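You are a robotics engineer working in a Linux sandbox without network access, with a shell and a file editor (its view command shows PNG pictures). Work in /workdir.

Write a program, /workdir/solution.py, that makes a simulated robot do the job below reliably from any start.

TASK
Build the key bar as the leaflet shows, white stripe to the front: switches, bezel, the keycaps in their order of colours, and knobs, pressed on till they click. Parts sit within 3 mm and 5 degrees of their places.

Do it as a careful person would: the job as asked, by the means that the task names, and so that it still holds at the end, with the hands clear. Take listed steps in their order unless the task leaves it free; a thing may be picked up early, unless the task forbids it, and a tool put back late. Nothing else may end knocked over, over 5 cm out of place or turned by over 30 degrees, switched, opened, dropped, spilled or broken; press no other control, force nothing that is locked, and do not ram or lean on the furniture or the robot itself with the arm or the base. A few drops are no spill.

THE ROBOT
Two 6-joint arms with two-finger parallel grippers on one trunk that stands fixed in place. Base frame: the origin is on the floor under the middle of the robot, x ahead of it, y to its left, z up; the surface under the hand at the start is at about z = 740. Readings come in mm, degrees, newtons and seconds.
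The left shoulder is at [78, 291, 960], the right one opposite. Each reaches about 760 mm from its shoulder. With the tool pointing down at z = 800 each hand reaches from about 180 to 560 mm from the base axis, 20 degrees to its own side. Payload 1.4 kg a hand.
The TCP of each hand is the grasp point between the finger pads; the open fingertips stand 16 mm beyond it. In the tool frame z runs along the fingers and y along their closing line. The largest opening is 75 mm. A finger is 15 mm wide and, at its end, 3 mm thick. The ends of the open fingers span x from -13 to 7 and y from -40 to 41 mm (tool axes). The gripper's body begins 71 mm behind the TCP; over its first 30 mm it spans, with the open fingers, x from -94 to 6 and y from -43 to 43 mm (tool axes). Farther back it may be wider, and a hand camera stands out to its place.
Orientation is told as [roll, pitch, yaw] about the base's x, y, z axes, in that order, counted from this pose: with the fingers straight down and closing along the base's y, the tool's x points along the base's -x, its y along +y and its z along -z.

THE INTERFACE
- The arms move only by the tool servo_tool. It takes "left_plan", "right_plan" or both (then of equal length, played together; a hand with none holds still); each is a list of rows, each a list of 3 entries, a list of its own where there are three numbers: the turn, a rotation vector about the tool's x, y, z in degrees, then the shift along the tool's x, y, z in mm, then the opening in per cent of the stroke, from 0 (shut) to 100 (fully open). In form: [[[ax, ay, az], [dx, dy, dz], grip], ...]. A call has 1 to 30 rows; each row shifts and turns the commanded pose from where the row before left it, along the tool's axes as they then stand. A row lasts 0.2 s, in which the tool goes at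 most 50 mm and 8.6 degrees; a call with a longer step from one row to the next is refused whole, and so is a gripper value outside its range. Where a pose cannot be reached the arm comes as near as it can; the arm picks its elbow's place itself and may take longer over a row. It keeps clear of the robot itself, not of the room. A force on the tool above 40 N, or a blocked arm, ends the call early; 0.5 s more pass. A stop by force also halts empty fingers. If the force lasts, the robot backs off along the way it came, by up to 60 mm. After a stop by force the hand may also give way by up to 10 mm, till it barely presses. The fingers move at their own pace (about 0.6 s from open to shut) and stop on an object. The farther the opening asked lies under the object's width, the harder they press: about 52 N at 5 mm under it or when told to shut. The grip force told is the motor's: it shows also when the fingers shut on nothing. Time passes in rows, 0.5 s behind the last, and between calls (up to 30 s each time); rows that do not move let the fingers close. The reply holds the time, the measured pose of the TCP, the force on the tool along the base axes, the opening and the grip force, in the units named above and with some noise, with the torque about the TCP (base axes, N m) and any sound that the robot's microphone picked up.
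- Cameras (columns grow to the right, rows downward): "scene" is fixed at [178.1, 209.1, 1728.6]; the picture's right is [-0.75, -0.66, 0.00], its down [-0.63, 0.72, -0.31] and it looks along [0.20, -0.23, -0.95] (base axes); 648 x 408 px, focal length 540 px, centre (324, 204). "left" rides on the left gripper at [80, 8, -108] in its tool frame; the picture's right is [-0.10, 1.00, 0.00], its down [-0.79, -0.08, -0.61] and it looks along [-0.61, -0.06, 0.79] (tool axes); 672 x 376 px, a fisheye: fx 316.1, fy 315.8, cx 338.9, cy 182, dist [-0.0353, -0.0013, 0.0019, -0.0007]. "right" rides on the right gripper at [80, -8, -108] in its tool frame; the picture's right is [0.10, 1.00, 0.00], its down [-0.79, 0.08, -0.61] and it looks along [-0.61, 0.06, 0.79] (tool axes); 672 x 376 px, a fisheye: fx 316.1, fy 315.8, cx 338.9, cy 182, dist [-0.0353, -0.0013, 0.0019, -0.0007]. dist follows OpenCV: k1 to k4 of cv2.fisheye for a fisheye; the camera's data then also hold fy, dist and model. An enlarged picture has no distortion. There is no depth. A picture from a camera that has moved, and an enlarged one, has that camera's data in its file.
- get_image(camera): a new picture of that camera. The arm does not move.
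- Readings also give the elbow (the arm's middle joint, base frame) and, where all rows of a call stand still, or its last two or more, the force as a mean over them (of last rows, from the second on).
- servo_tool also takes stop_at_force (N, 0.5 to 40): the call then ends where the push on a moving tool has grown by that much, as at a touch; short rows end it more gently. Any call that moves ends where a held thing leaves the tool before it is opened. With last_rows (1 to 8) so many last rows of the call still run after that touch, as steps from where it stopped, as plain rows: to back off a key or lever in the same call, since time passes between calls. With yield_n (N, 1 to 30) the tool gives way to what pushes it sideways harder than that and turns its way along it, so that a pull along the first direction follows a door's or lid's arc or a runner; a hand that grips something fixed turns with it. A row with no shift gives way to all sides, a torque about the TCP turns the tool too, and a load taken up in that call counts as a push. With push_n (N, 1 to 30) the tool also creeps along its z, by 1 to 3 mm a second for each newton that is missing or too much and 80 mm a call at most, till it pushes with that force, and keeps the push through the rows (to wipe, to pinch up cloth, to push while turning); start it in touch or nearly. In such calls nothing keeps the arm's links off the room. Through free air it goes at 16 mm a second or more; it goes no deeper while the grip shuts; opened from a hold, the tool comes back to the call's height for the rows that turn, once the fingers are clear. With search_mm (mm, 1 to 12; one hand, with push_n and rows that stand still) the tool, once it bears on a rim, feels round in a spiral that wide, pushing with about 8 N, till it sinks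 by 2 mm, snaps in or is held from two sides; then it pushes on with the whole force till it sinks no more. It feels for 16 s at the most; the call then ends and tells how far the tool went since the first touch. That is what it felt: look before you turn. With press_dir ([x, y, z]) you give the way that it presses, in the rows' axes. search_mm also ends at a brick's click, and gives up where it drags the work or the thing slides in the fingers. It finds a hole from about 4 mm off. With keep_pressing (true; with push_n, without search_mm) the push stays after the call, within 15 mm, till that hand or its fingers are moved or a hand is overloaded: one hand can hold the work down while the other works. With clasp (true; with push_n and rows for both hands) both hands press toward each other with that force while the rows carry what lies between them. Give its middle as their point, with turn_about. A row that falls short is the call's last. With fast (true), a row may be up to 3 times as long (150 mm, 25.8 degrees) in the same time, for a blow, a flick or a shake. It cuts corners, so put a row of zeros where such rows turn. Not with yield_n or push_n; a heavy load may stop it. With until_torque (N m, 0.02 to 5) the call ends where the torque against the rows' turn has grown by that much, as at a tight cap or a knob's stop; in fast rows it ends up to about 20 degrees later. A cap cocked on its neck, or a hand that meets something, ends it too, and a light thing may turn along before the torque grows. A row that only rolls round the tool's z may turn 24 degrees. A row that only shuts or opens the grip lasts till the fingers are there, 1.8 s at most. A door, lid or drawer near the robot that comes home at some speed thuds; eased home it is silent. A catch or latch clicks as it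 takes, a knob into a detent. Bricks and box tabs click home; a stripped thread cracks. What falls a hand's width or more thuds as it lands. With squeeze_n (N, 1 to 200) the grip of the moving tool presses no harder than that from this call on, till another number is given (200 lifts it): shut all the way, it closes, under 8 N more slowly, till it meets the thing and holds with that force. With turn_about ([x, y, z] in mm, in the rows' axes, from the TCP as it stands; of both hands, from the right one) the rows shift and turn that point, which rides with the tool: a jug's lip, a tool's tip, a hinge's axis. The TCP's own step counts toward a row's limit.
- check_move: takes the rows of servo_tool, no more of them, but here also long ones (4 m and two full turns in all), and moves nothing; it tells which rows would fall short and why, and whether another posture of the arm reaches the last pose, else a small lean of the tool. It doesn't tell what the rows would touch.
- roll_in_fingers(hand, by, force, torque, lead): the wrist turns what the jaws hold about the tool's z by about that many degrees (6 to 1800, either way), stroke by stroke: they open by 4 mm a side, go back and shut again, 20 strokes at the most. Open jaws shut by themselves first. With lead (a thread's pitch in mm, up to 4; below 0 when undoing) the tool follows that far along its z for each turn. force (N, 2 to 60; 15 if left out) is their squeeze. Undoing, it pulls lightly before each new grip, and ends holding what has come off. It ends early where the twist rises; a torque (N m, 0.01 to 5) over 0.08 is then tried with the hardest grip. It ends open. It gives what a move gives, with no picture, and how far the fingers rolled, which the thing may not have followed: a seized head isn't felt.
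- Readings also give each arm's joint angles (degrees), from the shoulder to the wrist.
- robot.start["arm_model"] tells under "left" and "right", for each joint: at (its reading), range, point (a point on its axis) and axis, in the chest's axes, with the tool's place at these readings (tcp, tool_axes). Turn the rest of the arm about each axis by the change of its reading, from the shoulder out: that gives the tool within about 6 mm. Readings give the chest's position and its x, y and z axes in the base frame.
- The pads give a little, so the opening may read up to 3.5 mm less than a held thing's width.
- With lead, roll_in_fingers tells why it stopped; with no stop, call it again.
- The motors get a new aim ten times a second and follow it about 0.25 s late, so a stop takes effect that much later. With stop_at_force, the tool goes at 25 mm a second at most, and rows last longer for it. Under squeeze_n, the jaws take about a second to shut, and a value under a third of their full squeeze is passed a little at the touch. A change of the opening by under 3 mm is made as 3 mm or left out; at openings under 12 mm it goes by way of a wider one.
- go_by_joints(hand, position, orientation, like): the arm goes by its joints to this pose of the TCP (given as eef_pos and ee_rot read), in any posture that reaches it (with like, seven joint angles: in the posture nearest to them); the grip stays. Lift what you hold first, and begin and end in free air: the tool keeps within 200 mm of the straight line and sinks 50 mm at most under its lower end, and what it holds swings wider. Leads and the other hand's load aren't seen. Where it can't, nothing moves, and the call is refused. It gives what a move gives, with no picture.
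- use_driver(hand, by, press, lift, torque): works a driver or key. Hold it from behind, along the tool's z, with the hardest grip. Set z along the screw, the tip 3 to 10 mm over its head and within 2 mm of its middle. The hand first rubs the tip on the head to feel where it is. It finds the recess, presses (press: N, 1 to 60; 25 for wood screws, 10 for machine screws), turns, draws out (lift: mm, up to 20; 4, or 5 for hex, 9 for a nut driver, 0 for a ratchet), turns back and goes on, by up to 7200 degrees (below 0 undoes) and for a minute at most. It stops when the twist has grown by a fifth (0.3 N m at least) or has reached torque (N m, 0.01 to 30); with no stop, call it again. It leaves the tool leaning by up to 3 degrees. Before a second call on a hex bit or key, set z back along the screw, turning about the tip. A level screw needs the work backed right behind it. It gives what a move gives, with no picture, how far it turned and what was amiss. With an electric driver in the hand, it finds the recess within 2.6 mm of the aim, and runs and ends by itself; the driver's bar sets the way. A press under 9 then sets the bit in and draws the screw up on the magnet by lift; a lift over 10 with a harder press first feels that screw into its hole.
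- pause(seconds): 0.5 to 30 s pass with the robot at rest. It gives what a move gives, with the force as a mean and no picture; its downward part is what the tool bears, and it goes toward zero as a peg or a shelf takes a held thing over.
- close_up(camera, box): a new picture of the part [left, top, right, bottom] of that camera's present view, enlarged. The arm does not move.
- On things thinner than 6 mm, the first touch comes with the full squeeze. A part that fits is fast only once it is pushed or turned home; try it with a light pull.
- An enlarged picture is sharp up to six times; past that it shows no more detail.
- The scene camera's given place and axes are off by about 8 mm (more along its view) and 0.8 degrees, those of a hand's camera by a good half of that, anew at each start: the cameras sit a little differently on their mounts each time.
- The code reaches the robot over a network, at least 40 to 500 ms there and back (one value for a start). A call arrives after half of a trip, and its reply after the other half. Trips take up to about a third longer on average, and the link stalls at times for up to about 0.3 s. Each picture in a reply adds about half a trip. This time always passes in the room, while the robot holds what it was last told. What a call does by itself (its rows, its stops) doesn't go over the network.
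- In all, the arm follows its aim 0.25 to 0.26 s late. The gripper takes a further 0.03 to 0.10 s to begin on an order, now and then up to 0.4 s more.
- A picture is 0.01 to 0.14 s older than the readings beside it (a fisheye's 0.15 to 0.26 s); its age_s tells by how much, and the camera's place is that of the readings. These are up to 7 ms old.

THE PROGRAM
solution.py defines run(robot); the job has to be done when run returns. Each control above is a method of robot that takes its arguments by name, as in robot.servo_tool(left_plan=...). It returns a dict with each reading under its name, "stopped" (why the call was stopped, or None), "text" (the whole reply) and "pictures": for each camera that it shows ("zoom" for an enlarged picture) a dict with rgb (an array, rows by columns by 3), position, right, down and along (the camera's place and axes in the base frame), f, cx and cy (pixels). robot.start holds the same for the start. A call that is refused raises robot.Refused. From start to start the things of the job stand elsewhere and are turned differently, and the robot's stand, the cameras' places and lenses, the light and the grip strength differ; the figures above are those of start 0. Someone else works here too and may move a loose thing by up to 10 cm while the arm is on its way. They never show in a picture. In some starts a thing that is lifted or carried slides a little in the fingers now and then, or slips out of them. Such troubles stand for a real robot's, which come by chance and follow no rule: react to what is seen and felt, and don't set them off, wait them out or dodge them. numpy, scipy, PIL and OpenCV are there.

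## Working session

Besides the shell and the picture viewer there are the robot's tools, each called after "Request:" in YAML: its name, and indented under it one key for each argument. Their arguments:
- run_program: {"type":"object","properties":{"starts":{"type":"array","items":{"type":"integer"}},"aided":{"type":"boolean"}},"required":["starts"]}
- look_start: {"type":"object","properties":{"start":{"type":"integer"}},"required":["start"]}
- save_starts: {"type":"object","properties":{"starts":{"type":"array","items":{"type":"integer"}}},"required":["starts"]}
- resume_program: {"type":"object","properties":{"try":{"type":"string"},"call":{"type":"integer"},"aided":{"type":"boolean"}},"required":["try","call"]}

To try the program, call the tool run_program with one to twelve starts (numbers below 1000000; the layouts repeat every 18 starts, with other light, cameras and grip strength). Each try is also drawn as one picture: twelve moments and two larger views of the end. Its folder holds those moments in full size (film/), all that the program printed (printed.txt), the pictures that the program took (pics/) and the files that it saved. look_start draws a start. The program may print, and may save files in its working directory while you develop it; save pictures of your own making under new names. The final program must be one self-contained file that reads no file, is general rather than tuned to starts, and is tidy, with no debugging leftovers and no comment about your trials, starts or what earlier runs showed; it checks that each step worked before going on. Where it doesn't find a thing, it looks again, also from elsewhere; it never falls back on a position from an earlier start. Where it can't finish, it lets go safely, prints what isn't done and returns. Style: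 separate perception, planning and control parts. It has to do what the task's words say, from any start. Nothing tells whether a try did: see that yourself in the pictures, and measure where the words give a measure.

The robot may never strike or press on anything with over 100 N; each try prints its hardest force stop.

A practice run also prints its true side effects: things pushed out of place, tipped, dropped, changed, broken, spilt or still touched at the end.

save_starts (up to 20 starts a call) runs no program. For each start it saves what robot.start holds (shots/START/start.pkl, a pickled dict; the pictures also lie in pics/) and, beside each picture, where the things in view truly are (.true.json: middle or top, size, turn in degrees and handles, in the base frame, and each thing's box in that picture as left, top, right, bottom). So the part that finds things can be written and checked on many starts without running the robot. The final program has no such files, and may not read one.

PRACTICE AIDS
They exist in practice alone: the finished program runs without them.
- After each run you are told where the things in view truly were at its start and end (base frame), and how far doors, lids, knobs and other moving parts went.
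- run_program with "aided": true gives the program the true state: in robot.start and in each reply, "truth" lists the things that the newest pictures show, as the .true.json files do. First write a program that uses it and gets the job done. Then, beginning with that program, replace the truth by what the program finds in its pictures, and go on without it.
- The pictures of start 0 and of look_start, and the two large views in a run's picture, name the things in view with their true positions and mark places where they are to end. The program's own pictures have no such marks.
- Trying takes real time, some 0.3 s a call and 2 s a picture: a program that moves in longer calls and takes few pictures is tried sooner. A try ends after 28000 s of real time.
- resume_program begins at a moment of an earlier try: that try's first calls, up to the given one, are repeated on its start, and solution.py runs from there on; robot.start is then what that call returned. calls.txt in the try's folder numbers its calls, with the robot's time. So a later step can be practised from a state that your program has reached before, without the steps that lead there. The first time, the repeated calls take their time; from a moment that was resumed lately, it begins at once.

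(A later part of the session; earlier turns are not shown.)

```bash
cd /workdir && cat src/i_job.py
```

```text
# ======================================================================================
# Control: looking over the table
# ======================================================================================

class Crew:
    """Both hands; one works while the other keeps out of the way."""

    # Stations: distance from the arm's base, swing inward, height, tilt outward, roll.
    PARK = (240, -15, 960, 0, 0)
    ROUNDS = ([(260, 15, 1000, 0, 0), (300, 38, 1000, 0, 30), (400, 32, 920, 10, -30),
               (380, 26, 1000, 10, 0), (460, 14, 1000, 20, 0), (300, 2, 1000, 0, 30)],
              [(380, 50, 1000, 10, 30), (460, 22, 1000, 20, 30), (520, 2, 930, 28, 0),
               (380, -4, 1000, 10, 30), (220, -10, 1000, 0, 30)])

    def __init__(self, link):
        self.hands = [Hand(link, side) for side in ("left", "right")]
        self.afield, self.aligned, self.calibrated = set(self.hands), set(), False
        self.random = np.random.default_rng(0)

    def park(self, but=None):
        for hand in self.hands:
            if hand in self.afield and hand is not but:
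                hand.travel(hand.arm.station(*self.PARK))
                self.afield.remove(hand)

    def take(self, hand):
        self.park(but=hand)
        self.afield.add(hand)
        return hand

    def align_cameras(self):
        for hand in self.hands:
            for station in [None] + self.ROUNDS[0]:
                if station and hand not in self.aligned:
                    self.take(hand).opening = hand.STROKE
                    hand.travel(hand.arm.station(*station))
                if hand not in self.aligned and hand.align_camera():
                    self.aligned.add(hand)

    def worth_a_look(self, hand, patch, wanted, views):
        """Whether the patch could be a wanted thing that has not been sighted often enough."""
        kind = patch.kinds[0]
        sighted = [sighting for view in views if view.hand is hand or self.calibrated for sighting in view.sightings
                   if sighting.thing.kind in patch.kinds and sighting.fit.support > 0.7
                   and norm(sighting.thing.middle[:2] - patch.pose[:2, 3]) < 20]
        if kind is CASE:
            return len(sighted) < (3 if self.calibrated else 5) or sum(abs(found.stripe) for found in sighted) < 1.8
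        return len(sighted) < (2 if self.calibrated or kind is SWITCH else 3) and bool(set(patch.kinds) & set(wanted))

    def observe(self, hand, fitted, views, thorough):
        """Takes a whole view, and recognises its patches in enlarged ones."""
        view = View(hand, hand.read_joints, hand.look(), gripper_shape(hand.width))
        shot("view", view.picture, (), (), True, tool=hand.pose, width=hand.width)  #DEV
        wanted, zooms = [CASE] + [seat.kind for seat in SEATS if seat not in fitted], []
        for patch in TopView(view.picture, hand.blockers).candidates(BEZEL not in wanted, thorough):
            if not self.worth_a_look(hand, patch, wanted, views):
                continue
            outline, long = carry(patch.pose, rectangle(*patch.size + 20, 0)), patch.kinds[0].long
            zoom = next((zoom for zoom in zooms if zoom.contains(zoom.project(outline)).all()), None)
            if zoom is None:
                zoom = hand.look(patch.pose[:3, 3], patch.size[0] + 60 if long else 130)
                zooms += [] if long else [zoom]
            found = recognise(zoom, patch, bar_shape(fitted), hand.blockers)
            if found:
                thing, fit = found
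                stripe = stripe_evidence(zoom, fit.pose, hand.blockers) if thing.kind is CASE else 0.0
                view.sightings.append(Sighting(thing, fit, inverse(hand.pose) @ fit.pose, stripe))
        return view

    def survey(self, fitted, former_bar):
        """Looks from station after station till the case and all loose parts are found."""
        self.align_cameras()
        views = []
        for stations in self.ROUNDS:
            for hand in sorted(self.hands, key=lambda hand: hand not in self.afield):
                self.take(hand).opening = 0
                for station in stations:
                    elsewhere = self.random.uniform(-1, 0.5, 5) * (30, 8, 20, 0, 15) * self.calibrated
                    hand.travel(hand.arm.station(*station + elsewhere))
                    views.append(self.observe(hand, fitted, views, stations is self.ROUNDS[-1]))
            if not self.calibrated:
                Calibration(self.hands, views).apply()
                self.calibrated = True
            scene = Scene(views, former_bar)
            log_scene(scene); save_scene(scene, self.hands)  #DEV
            wanted = [seat.kind for seat in SEATS if seat not in fitted]
            if scene.bar and all([thing.kind for thing in scene.loose].count(kind) >= wanted.count(kind) for kind in wanted):
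                break
        if scene.bar is None:
            raise Setback("the case and its stripe were not found")
        return scene


# ======================================================================================
# Control: handling one thing
# ======================================================================================

def locate(hand, scene, thing, point, radius, others=()):
    """Measures a thing that should lie within that radius of where it was last seen."""
    picture = hand.look(point, 230 if thing.kind.long else 56 + 2 * radius)
    near = [other for other in scene.things if other is not thing and norm(other.middle - point) < 160]
    blockers = hand.blockers + list(others) + [(other.shape, other.pose) for other in near]
    fit = find_again(picture, thing, blockers, radius)
    log("   located", thing.kind.name, outer_step(thing.pose, fit.pose), round(fit.support, 2), round(fit.length))  #DEV
    shot("locate", picture, [(thing.shape, fit.pose)], blockers, fit.support < 0.7, guess=thing.pose, kind=thing.kind.name)  #DEV
    if not convincing(fit, thing.kind):
        raise Setback(f"the {thing.kind.name} is not where it was")
    thing.pose = fit.pose
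    return picture


class Handling:
    """One thing in one hand, from taking it to letting it go; `held` is its pose in the tool's frame."""

    PUSHES = (8, 14, 20, 26, 31, 35)
    LANDINGS = 18

    def __init__(self, scene, thing, grip):
        self.scene, self.thing, self.grip = scene, thing, grip
        self.hand, self.kind = grip.hand, thing.kind
        self.held = self.expected = None
        self.farther = 0.0

    @property
    def pose(self):
        return self.hand.pose @ self.held

    @property
    def ray(self):
        """The line of sight to the held thing, in the tool's frame."""
        return unit(self.held[:3, 3] - self.hand.mount[:3, 3])

    def locate(self, radius):
        """Measures the loose thing round the place of the grip."""
        thing = self.thing
        return locate(self.hand, self.scene, thing, thing.middle + thing.frame[:3, 0] * self.grip.hold.x, radius)

    def reach(self):
        """Brings the open fingers round the thing, guided by sight."""
        hand, thing, grip = self.hand, self.thing, self.grip
        hand.opening, planned = grip.opening, thing.frame @ grip.pose
        hand.travel(shift(z=32) @ planned)
        eye = self.locate(14).eye
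        change = outer_step(planned, thing.frame @ grip.pose)
        if norm(change[:2]) > 11 or abs(change[5]) > 15 or hand.arm.room(thing.frame @ grip.pose) < -1:
            thing.pose = thing.resting_pose(eye)
            raise Replan(f"the {self.kind.name} cannot be taken as planned")
        for _ in range(8):
            hand.lower(thing.frame @ grip.pose, False)
            self.locate(3)
            miss = outer_step(thing.frame @ grip.pose, hand.pose)
            log("   pick miss", miss)  #DEV
            if norm(miss[:2]) < 2.3 and -1.0 < miss[2] < 1.5:
                return
        raise Setback(f"the fingers did not come round the {self.kind.name}")

    def lift(self):
        """Shuts the fingers, which squares the thing up between them, and lifts it."""
        hand, thing = self.hand, self.thing
        hand.set_opening(0, squeeze_n=45 if self.kind.long else 30)
        if abs(hand.width + 0.8 - self.grip.hold.width) > 2.3:
            raise Replan(f"the fingers shut at {hand.width:.1f} mm, not on the {self.kind.name}")
        x, _, z, _, lean, _ = own_step(hand.pose, thing.frame @ self.grip.pose)
        thing.shape = thing.shape if self.kind is CASE else self.kind.shape
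        self.expected = make_pose((x, 0, z), (0, lean, 0)) @ inverse(thing.frame @ self.grip.pose) @ thing.pose
        self.held, hand.cargo = self.expected, carry(self.expected, thing.shape.corners)
        hand.load = 3.3 if self.kind is CASE else 0.0
        hand.hoist(32)
        self.check_hold()

    def check_hold(self, others=()):
        """Measures how the thing sits in the fingers, and gives the picture."""
        hand = self.hand
        if hand.width < self.grip.hold.width - 4:
            raise Setback(f"the {self.kind.name} has slipped from the fingers")
        picture = hand.look(carry(hand.pose, (0, 0, 16)), 240 if self.kind.long else 70)
        fit, slid = find_in_hand(picture, self.thing.shape, hand.pose, self.expected, hand.blockers + list(others))
        log("   held", own_step(self.expected, inverse(hand.pose) @ fit.pose), round(fit.support, 2), round(fit.length), "SLID" * slid)  #DEV
        shot("held", picture, [(self.thing.shape, fit.pose)], hand.blockers, fit.support < 0.6 or slid, tool=hand.pose, held=self.expected, kind=self.kind.name)  #DEV
        if fit.support < 0.3:
            raise Setback(f"the {self.kind.name} does not sit in the fingers as it should")
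        self.held = inverse(hand.pose) @ fit.pose
        if slid:
            self.expected, self.farther = self.held, 0.0
        self.held = shift(*self.ray * self.farther) @ self.held
        return picture

    def let_go(self):
        hand = self.hand
        self.held, hand.cargo, hand.load = None, hand.cargo[:0], 0.0
        hand.set_opening(max(hand.width + 10, hand.opening))
        hand.rise(36)

    def land(self, goal):
        try:
            self.hand.lower(goal @ inverse(self.held), True, self.held[:3, 3])
        except Bump:
            self.hand.play([self.hand.joints])

    def set_down(self, goal):
        """Sets the thing down on the table and checks that it lies there."""
        hand, thing = self.hand, self.thing
        hand.travel(shift(z=30) @ goal @ inverse(self.held))
        self.check_hold()
        for allowed in (4, 4, 5, 6, 8, 10):
            self.land(goal)
            self.check_hold()
            miss = outer_step(goal, self.pose)
            log("   set down", miss, hand.push)  #DEV
            if norm(miss[:2]) < allowed and miss[2] < 0.6 * allowed + 1.6:
                break
        else:
            raise Setback(f"the {self.kind.name} did not come down on the table")
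        if hand.push < 3:
            hand.press([3 + hand.load], self.held[:3, 3])
        log("   touch down", outer_step(goal, self.pose), hand.push)  #DEV
        thing.pose, thing.support = self.pose, TABLE
        if tilt_of(goal) < 30:
            thing.pose = shift(*thing.middle[:2], TABLE) @ turn(z=heading(thing.frame)) @ lying(thing.shape)
        self.let_go()
        eye = self.locate(14).eye
        thing.pose = thing.resting_pose(eye)

    def sight(self, place):
        """How far the held part is beside and above its place on the bar."""
        bar = self.scene.bar
        picture = self.check_hold([(bar.shape, bar.pose)])
        blockers = self.hand.blockers + [(self.thing.shape, self.pose)]
        fit = fit_shape(picture, bar.shape, bar.pose, prior_of((1.2, 1.2, 0.6), (0.4, 0.4, 0.7)), blockers, 2.5)
        if fit.support > 0.5:
            bar.pose = fit.pose
        log("   bar", round(fit.support, 2), round(fit.length), "SIGHT", outer_step(place, inverse(bar.pose) @ self.pose), "F", self.hand.push)  #DEV
        shot("sight", picture, [(self.thing.shape, self.pose), (bar.shape, fit.pose)], self.hand.blockers)  #DEV
        return miss_of(self.kind, place, inverse(bar.pose) @ self.pose)

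    def feel_distance(self, place, height):
        """A picture hardly tells how far away a small part is; a part that rests at its perch does."""
        gap = height - self.kind.perch
        if not self.kind.long and -1 < gap < 2.5:
            step = np.clip(self.farther - 0.7 * gap / (self.hand.pose[:3, :3] @ self.ray)[2], -3, 4) - self.farther
            self.held, self.farther = shift(*self.ray * step) @ self.held, self.farther + step
            log("   farther", round(self.farther, 2))  #DEV
        return miss_of(self.kind, place, inverse(self.scene.bar.pose) @ self.pose)

    def fit_on(self, place):
        """Lands the part on its place in the bar's frame till it is in, and presses it; tells whether it snapped."""
        hand, kind, bar = self.hand, self.kind, self.scene.bar
        hand.travel(bar.pose @ shift(0, -58 * kind.long, 42) @ place @ inverse(self.held))
        locate(hand, self.scene, bar, carry(bar.pose, place[:3, 3]), 10, [(self.thing.shape, self.pose)])
        self.sight(place)
        snaps, seeker = hand.link.snaps, Seeker()
        for _ in range(self.LANDINGS):
            self.land(bar.pose @ shift(*seeker.aim, kind.entry - 2) @ place)
            aside, height = self.feel_distance(place, self.sight(place)[1])
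            entered = aside < 2.2 and height < kind.entry
            if entered and hand.link.snaps == snaps:
                hand.press(self.PUSHES[:1] if kind is BEZEL else self.PUSHES, self.held[:3, 3], height - kind.proud)
                height = self.sight(place)[1]
            if hand.link.snaps > snaps or entered and height < kind.proud + 1.2:
                self.let_go()
                return hand.link.snaps > snaps
            seeker.missed_at(outer_step(place, inverse(bar.pose) @ self.pose)[:2])
            log("   aim", seeker.aim)  #DEV
        raise Setback(f"the {kind.name} did not go on")


def miss_of(kind, place, pose):
    """How far a part at this pose is beside and above its place, at the worst."""
    points = lattice(SHAFTS if kind.long else [0], [0], [0])
    misses = carry(pose, points) - carry(place, points)
    return np.linalg.norm(misses[:, :2], axis=1).max(), misses[:, 2].max()


# ======================================================================================
# Control: the job
# ======================================================================================

class Job:
    """Fills the seats in the leaflet's order; after a setback it looks over the table again."""

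    SETBACKS_PER_STEP = 7

    def __init__(self, robot):
        self.crew = Crew(Link(robot))
        self.scene = self.planner = self.handling = None
        self.fitted, self.tried, self.in_doubt = [], set(), True

    @property
    def remaining(self):
        return [seat for seat in SEATS if seat not in self.fitted]

    def take(self, thing, grip):
        self.crew.take(grip.hand)
        log("TAKE", thing.kind.name, P(thing.pose), grip.hand.side, "x", grip.hold.x, "tilt", grip.tilt, "joints", grip.hand.arm.joints_for(thing.frame @ grip.pose))  #DEV
        self.handling = Handling(self.scene, thing, grip)
        self.handling.reach()
        self.handling.lift()
        return self.handling

    def fetch(self, thing, place):
        """Takes the thing in a grip that can put it in the place, if need be after setting it down elsewhere."""
        for enough in (Planner.REGRIP, 20, 20, 20, 20, np.inf):
            move = self.planner.move_for(thing, place, enough)
            log("PLAN", round(move.cost, 1), "last" if move.last else "stage", P(move.goal))  #DEV
            handling = self.take(thing, move.grip)
            if move.last:
                return handling, move.goal
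            handling.set_down(move.goal)
        raise Setback(f"the {thing.kind.name} could not be taken in the right way")

    def arrange_case(self):
        """Lays the case with its stripe to the front where the hands can work on it."""
        bar, spot = self.scene.bar, self.planner.work_spot(self.remaining)
        if spot is None:
            return
        for thing, blocked in self.planner.in_the_way(spot[None]).items():
            if blocked[0]:
                move = self.planner.move_aside(thing, spot)
                self.take(thing, move.grip).set_down(move.goal)
        handling, goal = self.fetch(bar, spot)
        handling.set_down(goal)
        if not faces_front(bar.pose) or norm(bar.pose[:2, 3] - spot[:2, 3]) > 12:
            raise Setback("the case does not lie as it should")

    def inspect(self, hand, seat):
        """How high over the seat its part lies; None if it is not there."""
        bar = self.scene.bar
        place = bar.pose @ seat.pose
        part = Thing(seat.kind, seat.kind.sunk or seat.kind.shape, place, bar.pose[2, 3])
        picture = hand.look(part.middle, 240 if seat.kind.long else 80)
        rest = bar_shape([other for other in self.fitted if other is not seat])
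        base = fit_shape(picture, rest, bar.pose, prior_of((2, 2, 1), (0.7, 0.7, 1)), hand.blockers + [(part.shape, place)], 2.5)
        case = base.pose if base.support > 0.5 else bar.pose
        fit = fit_shape(picture, part.shape, case @ seat.pose, prior_of((0.5, 0.5, 2), (1, 1, 2)), hand.blockers + [(rest, case)])
        aside, height = miss_of(seat.kind, seat.pose, inverse(case) @ fit.pose)
        log("   inspect", seat.kind.name, outer_step(seat.pose, inverse(case) @ fit.pose), round(fit.support, 2), round(fit.length), "bar", round(base.support, 2))  #DEV
        shot("inspect", picture, [(part.shape, fit.pose), (rest, base.pose)], hand.blockers)  #DEV
        return height if fit.support > 0.5 and aside < 2 else None

    def hover_over(self, seat):
        """Brings a hand with shut fingers over the seat; gives it, and its pose on top of the part."""
        bar = self.scene.bar
        place = seat.pose @ shift(68 * (seat.kind is BEZEL))
        hand, stance = self.planner.stance_over(bar.pose @ place, seat.kind.shape.corners[:, 2].max())
        self.crew.take(hand).opening = 0
        hand.travel(shift(z=36) @ bar.pose @ place @ stance)
        locate(hand, self.scene, bar, carry(bar.pose, place[:3, 3]), 10)
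        return hand, bar.pose @ place @ stance

    def push_home(self, seat):
        """Presses on the seat's part, if it is there, with shut fingers; tells whether it is home."""
        hand, tool = self.hover_over(seat)
        height = self.inspect(hand, seat)
        if height is None:
            return False
        snaps = hand.link.snaps
        hand.lower(shift(z=height) @ tool, True)
        if hand.link.snaps == snaps:
            hand.press(Handling.PUSHES)
        hand.rise(36)
        height = self.inspect(hand, seat)
        return height is not None and (hand.link.snaps > snaps or height < 2.8)

    def install(self, seat):
        """Puts a part on the seat; tells whether it is home."""
        bar = self.scene.bar
        thing = self.planner.handiest(seat.kind, bar.pose @ seat.pose)
        handling, goal = self.fetch(thing, bar.pose @ seat.pose)
        self.tried.add(seat)
        snapped = handling.fit_on(inverse(bar.pose) @ goal)
        self.scene.loose.remove(thing)
        height = self.inspect(handling.hand, seat)
        return height is not None and (snapped or seat.kind is BEZEL and height < 3.5)

    def fill(self, seat):
        log("SEAT", SEATS.index(seat), seat.kind.name, self.crew.hands[0].link.readings["time_s"])  #DEV
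        if not (seat in self.tried and self.push_home(seat) or self.install(seat) or self.push_home(seat)):
            raise Setback(f"the {seat.kind.name} is not on its seat")
        self.fitted.append(seat)
        self.scene.bar.shape = bar_shape(self.fitted)

    def check_bar(self):
        """Looks at the finished bar once more; a part that is not on its seat is to be fitted again."""
        for seat in SEATS[len(SOCKETS) + 1:]:
            if self.inspect(self.hover_over(seat)[0], seat) is None:
                self.fitted.remove(seat)
                raise Setback(f"the {seat.kind.name} is not on its seat")
        if not faces_front(self.scene.bar.pose):
            raise Setback("the bar has turned")

    def free_hands(self):
        """Sets down what is held, on a free spot or else right below, and lifts the hands clear."""
        handling, self.handling = self.handling, None
        if handling is None:
            return
        hand, thing = handling.hand, handling.thing
        if handling.held is not None and hand.width > 1.5:
            try:
                hand.rise(30)
                thing.pose = handling.pose
                grip = Grip(hand, handling.grip.hold, handling.grip.tilt, inverse(thing.frame) @ hand.pose)
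                handling.set_down(self.planner.move_aside(thing, self.scene.bar.pose, [grip]).goal)
            except Setback:
                if handling.held is not None:
                    with suppress(Bump):
                        hand.rise(TABLE - 3 - carry(hand.pose, hand.cargo)[:, 2].min(), 5, stop_at_force=8)
        handling.let_go()

    def look_over_table(self):
        """If the case is not found as it was last known, the part last tried may be on it after all."""
        former_bar = self.scene and self.scene.bar
        try:
            return self.crew.survey(self.fitted, former_bar)
        except Setback:
            if not self.tried - set(self.fitted):
                raise
            return self.crew.survey(list(self.tried), former_bar)

    def work(self):
        if self.in_doubt:
            self.scene = self.look_over_table()
            self.planner = Planner(self.crew.hands, self.scene)
        self.arrange_case()
        for seat in self.remaining:
            self.fill(seat)
        self.check_bar()

    def carry_out(self):
        """Works till the bar is built or one step has failed too often; tells whether it is built."""
        setbacks = [0] * (len(SEATS) + 1)
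        while max(setbacks) < self.SETBACKS_PER_STEP:
            try:
                self.work()
                return True
            except Setback as setback:
                print(f"Setback: {setback}.")
                log("SETBACK", setback)  #DEV
                setbacks[len(self.fitted)] += 1
                self.in_doubt = not isinstance(setback, Replan)
            with suppress(Setback):
                self.free_hands()
        return False


def run(robot):
    job = Job(robot)
    built = job.carry_out()
    with suppress(Setback):
        job.crew.park()
    if built:
        print("The key bar is built.")
    else:
        print("Not done:", ", ".join(seat.kind.name for seat in job.remaining) or "the last check of the bar")
```

```bash
cd /workdir && cat devhooks.py build.py plan_test.py t27.py lg.sh st.py
```

```text
import pickle as _pickle, time as _time
import numpy as np, cv2
np.set_printoptions(precision=2,suppress=True,linewidth=250)
_log=None; _N=[0]; LOG_TO_STDOUT=False; SHOTS=True
def log(*a):
    global _log
    if LOG_TO_STDOUT: return print(*a)
    if _log is None: _log=open('log.txt','a')
    print(*a,file=_log,flush=True)
def draw(pic,items,bl=()):
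    im=pic.rgb[...,::-1].copy()
    for shape,pose in items:
        e=visible_edges(pic,shape,pose,bl,most=250)
        if not len(e): continue
        for p in e.in_picture(pic,pose)[0]: cv2.circle(im,(int(p[0]*16-8),int(p[1]*16-8)),14,(255,0,255),-1,cv2.LINE_AA,4)
    return im
def keep(name,p,**k): _pickle.dump(dict(rgb=p.rgb,f=p.focal,c=p.centre,dist=p.distortion,pose=p.pose,**k),open(name+'.pkl','wb'))
def shot(tag,p,items=(),bl=(),full=False,**k):
    if not SHOTS: return
    _N[0]+=1; name=f'{_N[0]:03d}_{tag}'; log('   >',name)
    cv2.imwrite(name+'.jpg',draw(p,items,bl),[1,85])
    if full:
        if 'patch' in k: q=k['patch']; k['patch']=(q.pose,q.size,q.support,[c.name for c in q.kinds])
        keep(name,p,blockers=[(s.solids,T) for s,T in bl],poses=[T for _,T in items],**k)
def P(T): return f'{T[:3,3]} yaw {heading(T):.1f} tilt {tilt_of(T):.1f}'
def log_call(name,a,r):
    if name!='servo_tool': return
    side='left' if 'left_plan' in a else 'right'
    extra=[l for l in r['text'].split('\n') if l and not l.startswith(('left_','right_','chest','time_s','left joints allow','right joints allow','stops so far'))]
    log(f"      {r['time_s']:.1f} {side[0]} n{len(a[side+'_plan'])}",np.array(r[side+'_eef_pos']),'F',np.array(r.get(side+'_mean force',r[side+'_force'])).round(0),'w',r[side+'_gripper_width'],extra or '')
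def draw_scene(scene):
    h=scene.heights(); im=cv2.applyColorMap(np.clip((h-740)*5,0,255).astype(np.uint8),cv2.COLORMAP_JET); im[(h<741)&scene.ground]=230; im[(h<741)&~scene.ground]=120
    return im[::-1,::-1].copy()
def log_scene(scene):
    for t in scene.things: log('THING',t.kind.name,P(t.pose),t.support)
    if SHOTS:
        _N[0]+=1; cv2.imwrite(f'{_N[0]:03d}_scene.png',draw_scene(scene))
def save_scene(scene,hands):
    _N[0]+=1
    _pickle.dump(dict(things=[(t.kind.name,t.pose,t.support) for t in scene.things],fixtures=scene.fixtures.astype(np.float16),ground=scene.ground,cal=[(h.offsets,h.arm.footing) for h in hands]),open(f'{_N[0]:03d}_scene.pkl','wb'))
def save_calibration(c):
    _pickle.dump(dict(views=[(v.hand.side,v.read_joints) for v in c.views],marks=[(k.name,T) for k,T in c.marks.items()],rows=(c.view_index,c.mark_index,c.seen,c.weights)),open('calibration.pkl','wb'))
try: Job.SETBACKS_PER_STEP=4
except NameError: pass
import sys,glob
text='\n\n'.join(open(f).read().strip('\n')+'\n' for f in sorted(glob.glob('/workdir/src/*.py')))
if 'final' in sys.argv: text=''.join(l for l in text.splitlines(True) if not l.rstrip().endswith('#DEV'))
else:
    text+='\n\n'+open('/workdir/devhooks.py').read()
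    for a in sys.argv[1:]: text+='\n'+open(a).read()
open('/workdir/solution.py','w').write(text); compile(text,'solution.py','exec'); print(len(text.splitlines()),'lines')
exec(open('/workdir/lib.py').read())
LOG_TO_STDOUT=True; SHOTS=False
KINDS={k.name:k for k in [CASE,BEZEL,SWITCH,KNOB,*CAPS.values()]}
class FakeRobot: pass
def load_scene(path):
    d=pickle.load(open(path,'rb')); n=int(path.split('start')[1].split('/')[0])%18
    r=FakeRobot(); r.start=pickle.load(open(f'/workdir/shots/{n}/start.pkl','rb'))
    hands=[Hand(Link(r),s) for s in ('left','right')]
    for h,(o,f) in zip(hands,d['cal']): h.offsets,h.arm.footing=o,f
    sc=Scene.__new__(Scene); sc.fixtures=d['fixtures'].astype(np.float32); sc.ground=d['ground']; sc.loose=[]
    for name,T,sup in d['things']:
        k=KINDS[name]
        if k is SWITCH and tilt_of(T)<20 and sup==740: sup=HOLDER; T=T.copy(); T[2,3]=HOLDER-0.3; T[:2,3]-=(8,0)
        t=Thing(k,k.shape_on(sup) if tilt_of(T)<25 else k.shape,T,sup)
        if k is CASE: sc.bar=t
        else: sc.loose.append(t)
    return hands,sc
def say(thing,m):
    g=m.grip
    print(f'  {thing.kind.name:14s}',P(thing.pose),g.hand.side,'x',g.hold.x,'tilt',g.tilt,'roll',g.hand.arm.joints_for(thing.frame@g.pose)[5].round(),'cost',round(m.cost,1),'LAST' if m.last else 'stage',P(m.goal))
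def put(thing,goal):
    thing.shape=thing.shape if thing.kind is CASE else thing.kind.shape
    thing.pose,thing.support=goal,TABLE
    if tilt_of(goal)<30: thing.pose=shift(*thing.middle[:2],TABLE)@turn(z=heading(thing.frame))@lying(thing.shape)
def fetch(pl,thing,place):
    for enough in (Planner.REGRIP,20,20,20,20,np.inf):
        m=pl.move_for(thing,place,enough); say(thing,m)
        if m.last: return m
        put(thing,m.goal)
    raise Setback('never')
def dry(path):
    hands,sc=load_scene(path); pl=Planner(hands,sc); t0=time.time()
    spot=pl.work_spot(SEATS); print(' t',round(time.time()-t0,1))
    if spot is not None:
        for thing,b in pl.in_the_way(spot[None]).items():
            if b[0]: m=pl.move_aside(thing,spot); say(thing,m); put(thing,m.goal)
        put(sc.bar,fetch(pl,sc.bar,spot).goal)
    for i,seat in enumerate(SEATS):
        place=sc.bar.pose@seat.pose
        thing=pl.handiest(seat.kind,place); fetch(pl,thing,place); sc.loose.remove(thing); sc.bar.shape=bar_shape(SEATS[:i+1])
    print(' t',round(time.time()-t0,1))
if __name__=='__main__':
    for p in sys.argv[1:]:
        print(p)
        try: dry(p)
        except Setback as e: print('SETBACK',e)
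from lib import *
import resource
def blockers_of(p):
    return [(gripper_shape(p.d['width']),p.d['tool'])]
def paint(top):
    col=dict(mat=(150,190,220),red=(0,0,255),orange=(0,128,255),yellow=(0,255,255),green=(0,160,0),blue=(255,0,0),brown=(30,70,120),pink=(200,150,255),grey=(128,128,128),mint=(170,230,150),teal=(180,180,0),dark=(30,30,30),white=(255,255,255))
    im=np.zeros(GRID.shape,np.uint8)
    for n,c in col.items(): im[top.masks[n]]=c
    return im[::-1,::-1].copy()
if __name__=='__main__':
    ims=[]
    for n in sys.argv[1:]:
        p=back(n); t=time.time(); top=TopView(p,blockers_of(p)); c=top.candidates(False,False)
        print(n,round(time.time()-t,2),[(q.kinds[0].name,q.pose[:2,3].round(),q.size.round()) for q in c if q.kinds[0].long], top.tints[cells_of((323,235+70))], top.tints[cells_of((323,235-70))])
        ims.append(paint(top))
    cv2.imwrite('view/b.png',np.vstack(ims))
    print(resource.getrusage(0).ru_maxrss/1e3)
#!/bin/bash
# lg.sh dir [from-pattern] : compact log
f=$1/log.txt
grep -v '^      \|   >\|   seen\|stripe \|^THING\|edge \|^camera\|^calib' $f | sed 's/  */ /g; s/\[ /[/g; s/ tilt 0.0//' | cut -c1-150
import sys,re,glob
for d in sys.argv[1:]:
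    seat=None; out=[]; n=0; picks=0; force=''
    for l in open(d+'/log.txt'):
        if l.startswith('SEAT'):
            if seat is not None: out.append(f'{seat}:{picks}p{n}l{force}')
            seat=l.split()[1]; n=-1; picks=0; force=''
        elif 'SIGHT' in l: n+=1
        elif 'pick miss' in l: picks+=1
        elif 'snap' in l and l.startswith('      '): force+='@'+re.search(r'F \[.* (-?\d+)\.?\]',l).group(1)
        elif l.startswith('SETBACK'): force+='!'
    out.append(f'{seat}:{picks}p{n}l{force}'); print(d[-7:],' '.join(out))
```

```bash
cd /workdir && grep -n "def heights" -A14 src_ctx6/e_things.py; cat lib.py; cat ed.py; ls runs | tail -15; ls runs/037_start9 | grep pkl | head -30
```

```text
226:    def heights(self, without=(), margin=0.0):
227-        """The height at each cell, with everything grown by the margin and these things left out."""
228-        heights = self.fixtures.copy()
229-        for thing in set(self.things) - set(without):
230-            for vertices, _ in thing.shape.solids:
231-                corners = carry(thing.pose, vertices)
232-                heights = np.maximum(heights, footprint(corners) * np.float32(corners[:, 2].max()))
233-        return cv2.dilate(heights, cv2.getStructuringElement(cv2.MORPH_ELLIPSE, (2 * round(margin / CELL) + 1,) * 2))
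234-
235-    def room_on_mat(self, without, edge_bonus):
236-        """How far each cell is from the nearest obstacle; the mat's edge may be that much nearer."""
237-        room = np.minimum(distances_to(self.heights(without) > TABLE + 1), distances_to(~self.ground) + edge_bonus)
238-        return room * self.ground
import pickle, sys, time, os, json, glob
exec(open('/workdir/devhooks.py').read())
for _f in sorted(glob.glob('/workdir/src/*.py')):
    exec(compile(open(_f).read(),_f,'exec'))
np.set_printoptions(precision=2,suppress=True,linewidth=170)
def back(name):
    d=pickle.load(open(name+'.pkl','rb')); T=d['pose']
    p=Picture(dict(rgb=d['rgb'],f=d['f'][0],fy=d['f'][1],cx=d['c'][0],cy=d['c'][1],dist=d['dist'],position=T[:3,3],right=T[:3,0],down=T[:3,1],along=T[:3,2])); p.d=d; return p
def truth(start):
    out=[]
    for f in sorted(glob.glob(f'/workdir/shots/{start%18}/pics/*.true.json')):
        d=json.load(open(f)); d=d if isinstance(d,list) else d['things']
        for t in d:
            if not any(t['name']==o['name'] and t['centre']==o['centre'] for o in out): out.append(t)
    return out
def true_pose(t):
    z=dict(case=760,bezel=753,switch=752,keycap=740,knob=740)[t['name'].split()[-1]]
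    return make_pose((*t['centre'][:2],z),(0,0,t['yaw']))
def raw(run,call):
    f=glob.glob(f'/workdir/runs/{run}/pics/{call:03d}_*.png')[0]; d=json.load(open(f[:-4]+'.json'))
    d['rgb']=cv2.imread(f)[...,::-1].copy(); return Picture(d)
def overlay(p,items,bl=(),most=900):
    im=p.rgb[...,::-1].copy()
    for shape,pose in items:
        e=visible_edges(p,shape,pose,bl,most=most)
        for q in e.in_picture(p,pose)[0]: cv2.circle(im,(int(q[0]*16-8),int(q[1]*16-8)),12,(255,0,255),-1,cv2.LINE_AA,4)
    return im
def raw(run,shot):
    """raw picture behind overlay number `shot`"""
    j=cv2.imread(glob.glob(f'/workdir/runs/{run}/{shot:03d}_*.jpg')[0]); small=lambda im:cv2.resize(im,(24,24),interpolation=cv2.INTER_AREA).astype(float)
    c=f'/workdir/runs/{run}/thumbs.pkl'
    if not os.path.exists(c): pickle.dump({f:small(cv2.imread(f)) for f in glob.glob(f'/workdir/runs/{run}/pics/*.png')},open(c,'wb'))
    th=pickle.load(open(c,'rb')); s=small(j); f=min(th,key=lambda f:np.median(np.abs(th[f]-s))+0.2*np.abs(th[f]-s).mean())
    d=json.load(open(f[:-4]+'.json')); d['rgb']=cv2.imread(f)[...,::-1].copy(); p=Picture(d); p.file=f; return p
def sub(path, old, new):
    path='/workdir/src/'+path; s=open(path).read()
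    assert s.count(old)==1, (s.count(old), old[:80])
    open(path,'w').write(s.replace(old,new))
036_start3
036_start6
036_start8
037_start12
037_start13
037_start14
037_start15
037_start16
037_start17
037_start21
037_start23
037_start24
037_start28
037_start7
037_start9
001_view.pkl
007_seen.pkl
012_view.pkl
018_seen.pkl
019_view.pkl
023_seen.pkl
028_view.pkl
033_seen.pkl
039_view.pkl
046_seen.pkl
047_view.pkl
052_seen.pkl
053_view.pkl
058_seen.pkl
064_view.pkl
070_seen.pkl
072_seen.pkl
078_view.pkl
082_seen.pkl
086_view.pkl
090_seen.pkl
092_view.pkl
096_view.pkl
101_seen.pkl
107_scene.pkl
119_held.pkl
177_held.pkl
217_view.pkl
221_seen.pkl
222_seen.pkl
```

```bash
cd /workdir && for d in runs/036_* runs/037_*; do echo -n "$d $(grep -c 'heard: snap' $d/log.txt) $(grep -c SETBACK $d/log.txt) | "; tail -1 $d/printed.txt; done; grep -ho "heard: [^']*" runs/03[67]_*/log.txt | sort | uniq -c
```

```text
runs/036_start10 5 3 | Not done: switch, bezel, red keycap, orange keycap, yellow keycap, green keycap, blue keycap, white keycap, knob, knob
runs/036_start11 6 3 | Not done: red keycap, orange keycap, yellow keycap, green keycap, blue keycap, white keycap, knob, knob
runs/036_start2 14 1 | The key bar is built.
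runs/036_start3 0 3 | Not done: switch, switch, switch, switch, switch, switch, bezel, red keycap, orange keycap, yellow keycap, green keycap, blue keycap, white keycap, knob, knob
runs/036_start6 6 3 | Not done: red keycap, orange keycap, yellow keycap, green keycap, blue keycap, white keycap, knob, knob
runs/036_start8 14 2 | The key bar is built.
runs/037_start12 6 8 | Not done: red keycap, orange keycap, yellow keycap, green keycap, blue keycap, white keycap, knob, knob
runs/037_start13 8 5 | Not done: yellow keycap, green keycap, blue keycap, white keycap, knob, knob
runs/037_start14 14 0 | The key bar is built.
runs/037_start15 0 4 | Not done: switch, switch, switch, switch, switch, switch, bezel, red keycap, orange keycap, yellow keycap, green keycap, blue keycap, white keycap, knob, knob
runs/037_start16 14 4 | The key bar is built.
runs/037_start17 14 0 | The key bar is built.
runs/037_start21 14 1 | The key bar is built.
runs/037_start23 14 3 | The key bar is built.
runs/037_start24 14 1 | The key bar is built.
runs/037_start28 14 3 | The key bar is built.
runs/037_start7 0 1 | Setback: the case and its stripe were not found.
runs/037_start9 5 7 | Not done: switch, bezel, red keycap, orange keycap, yellow keycap, green keycap, blue keycap, white keycap, knob, knob
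    162 heard: snap
```

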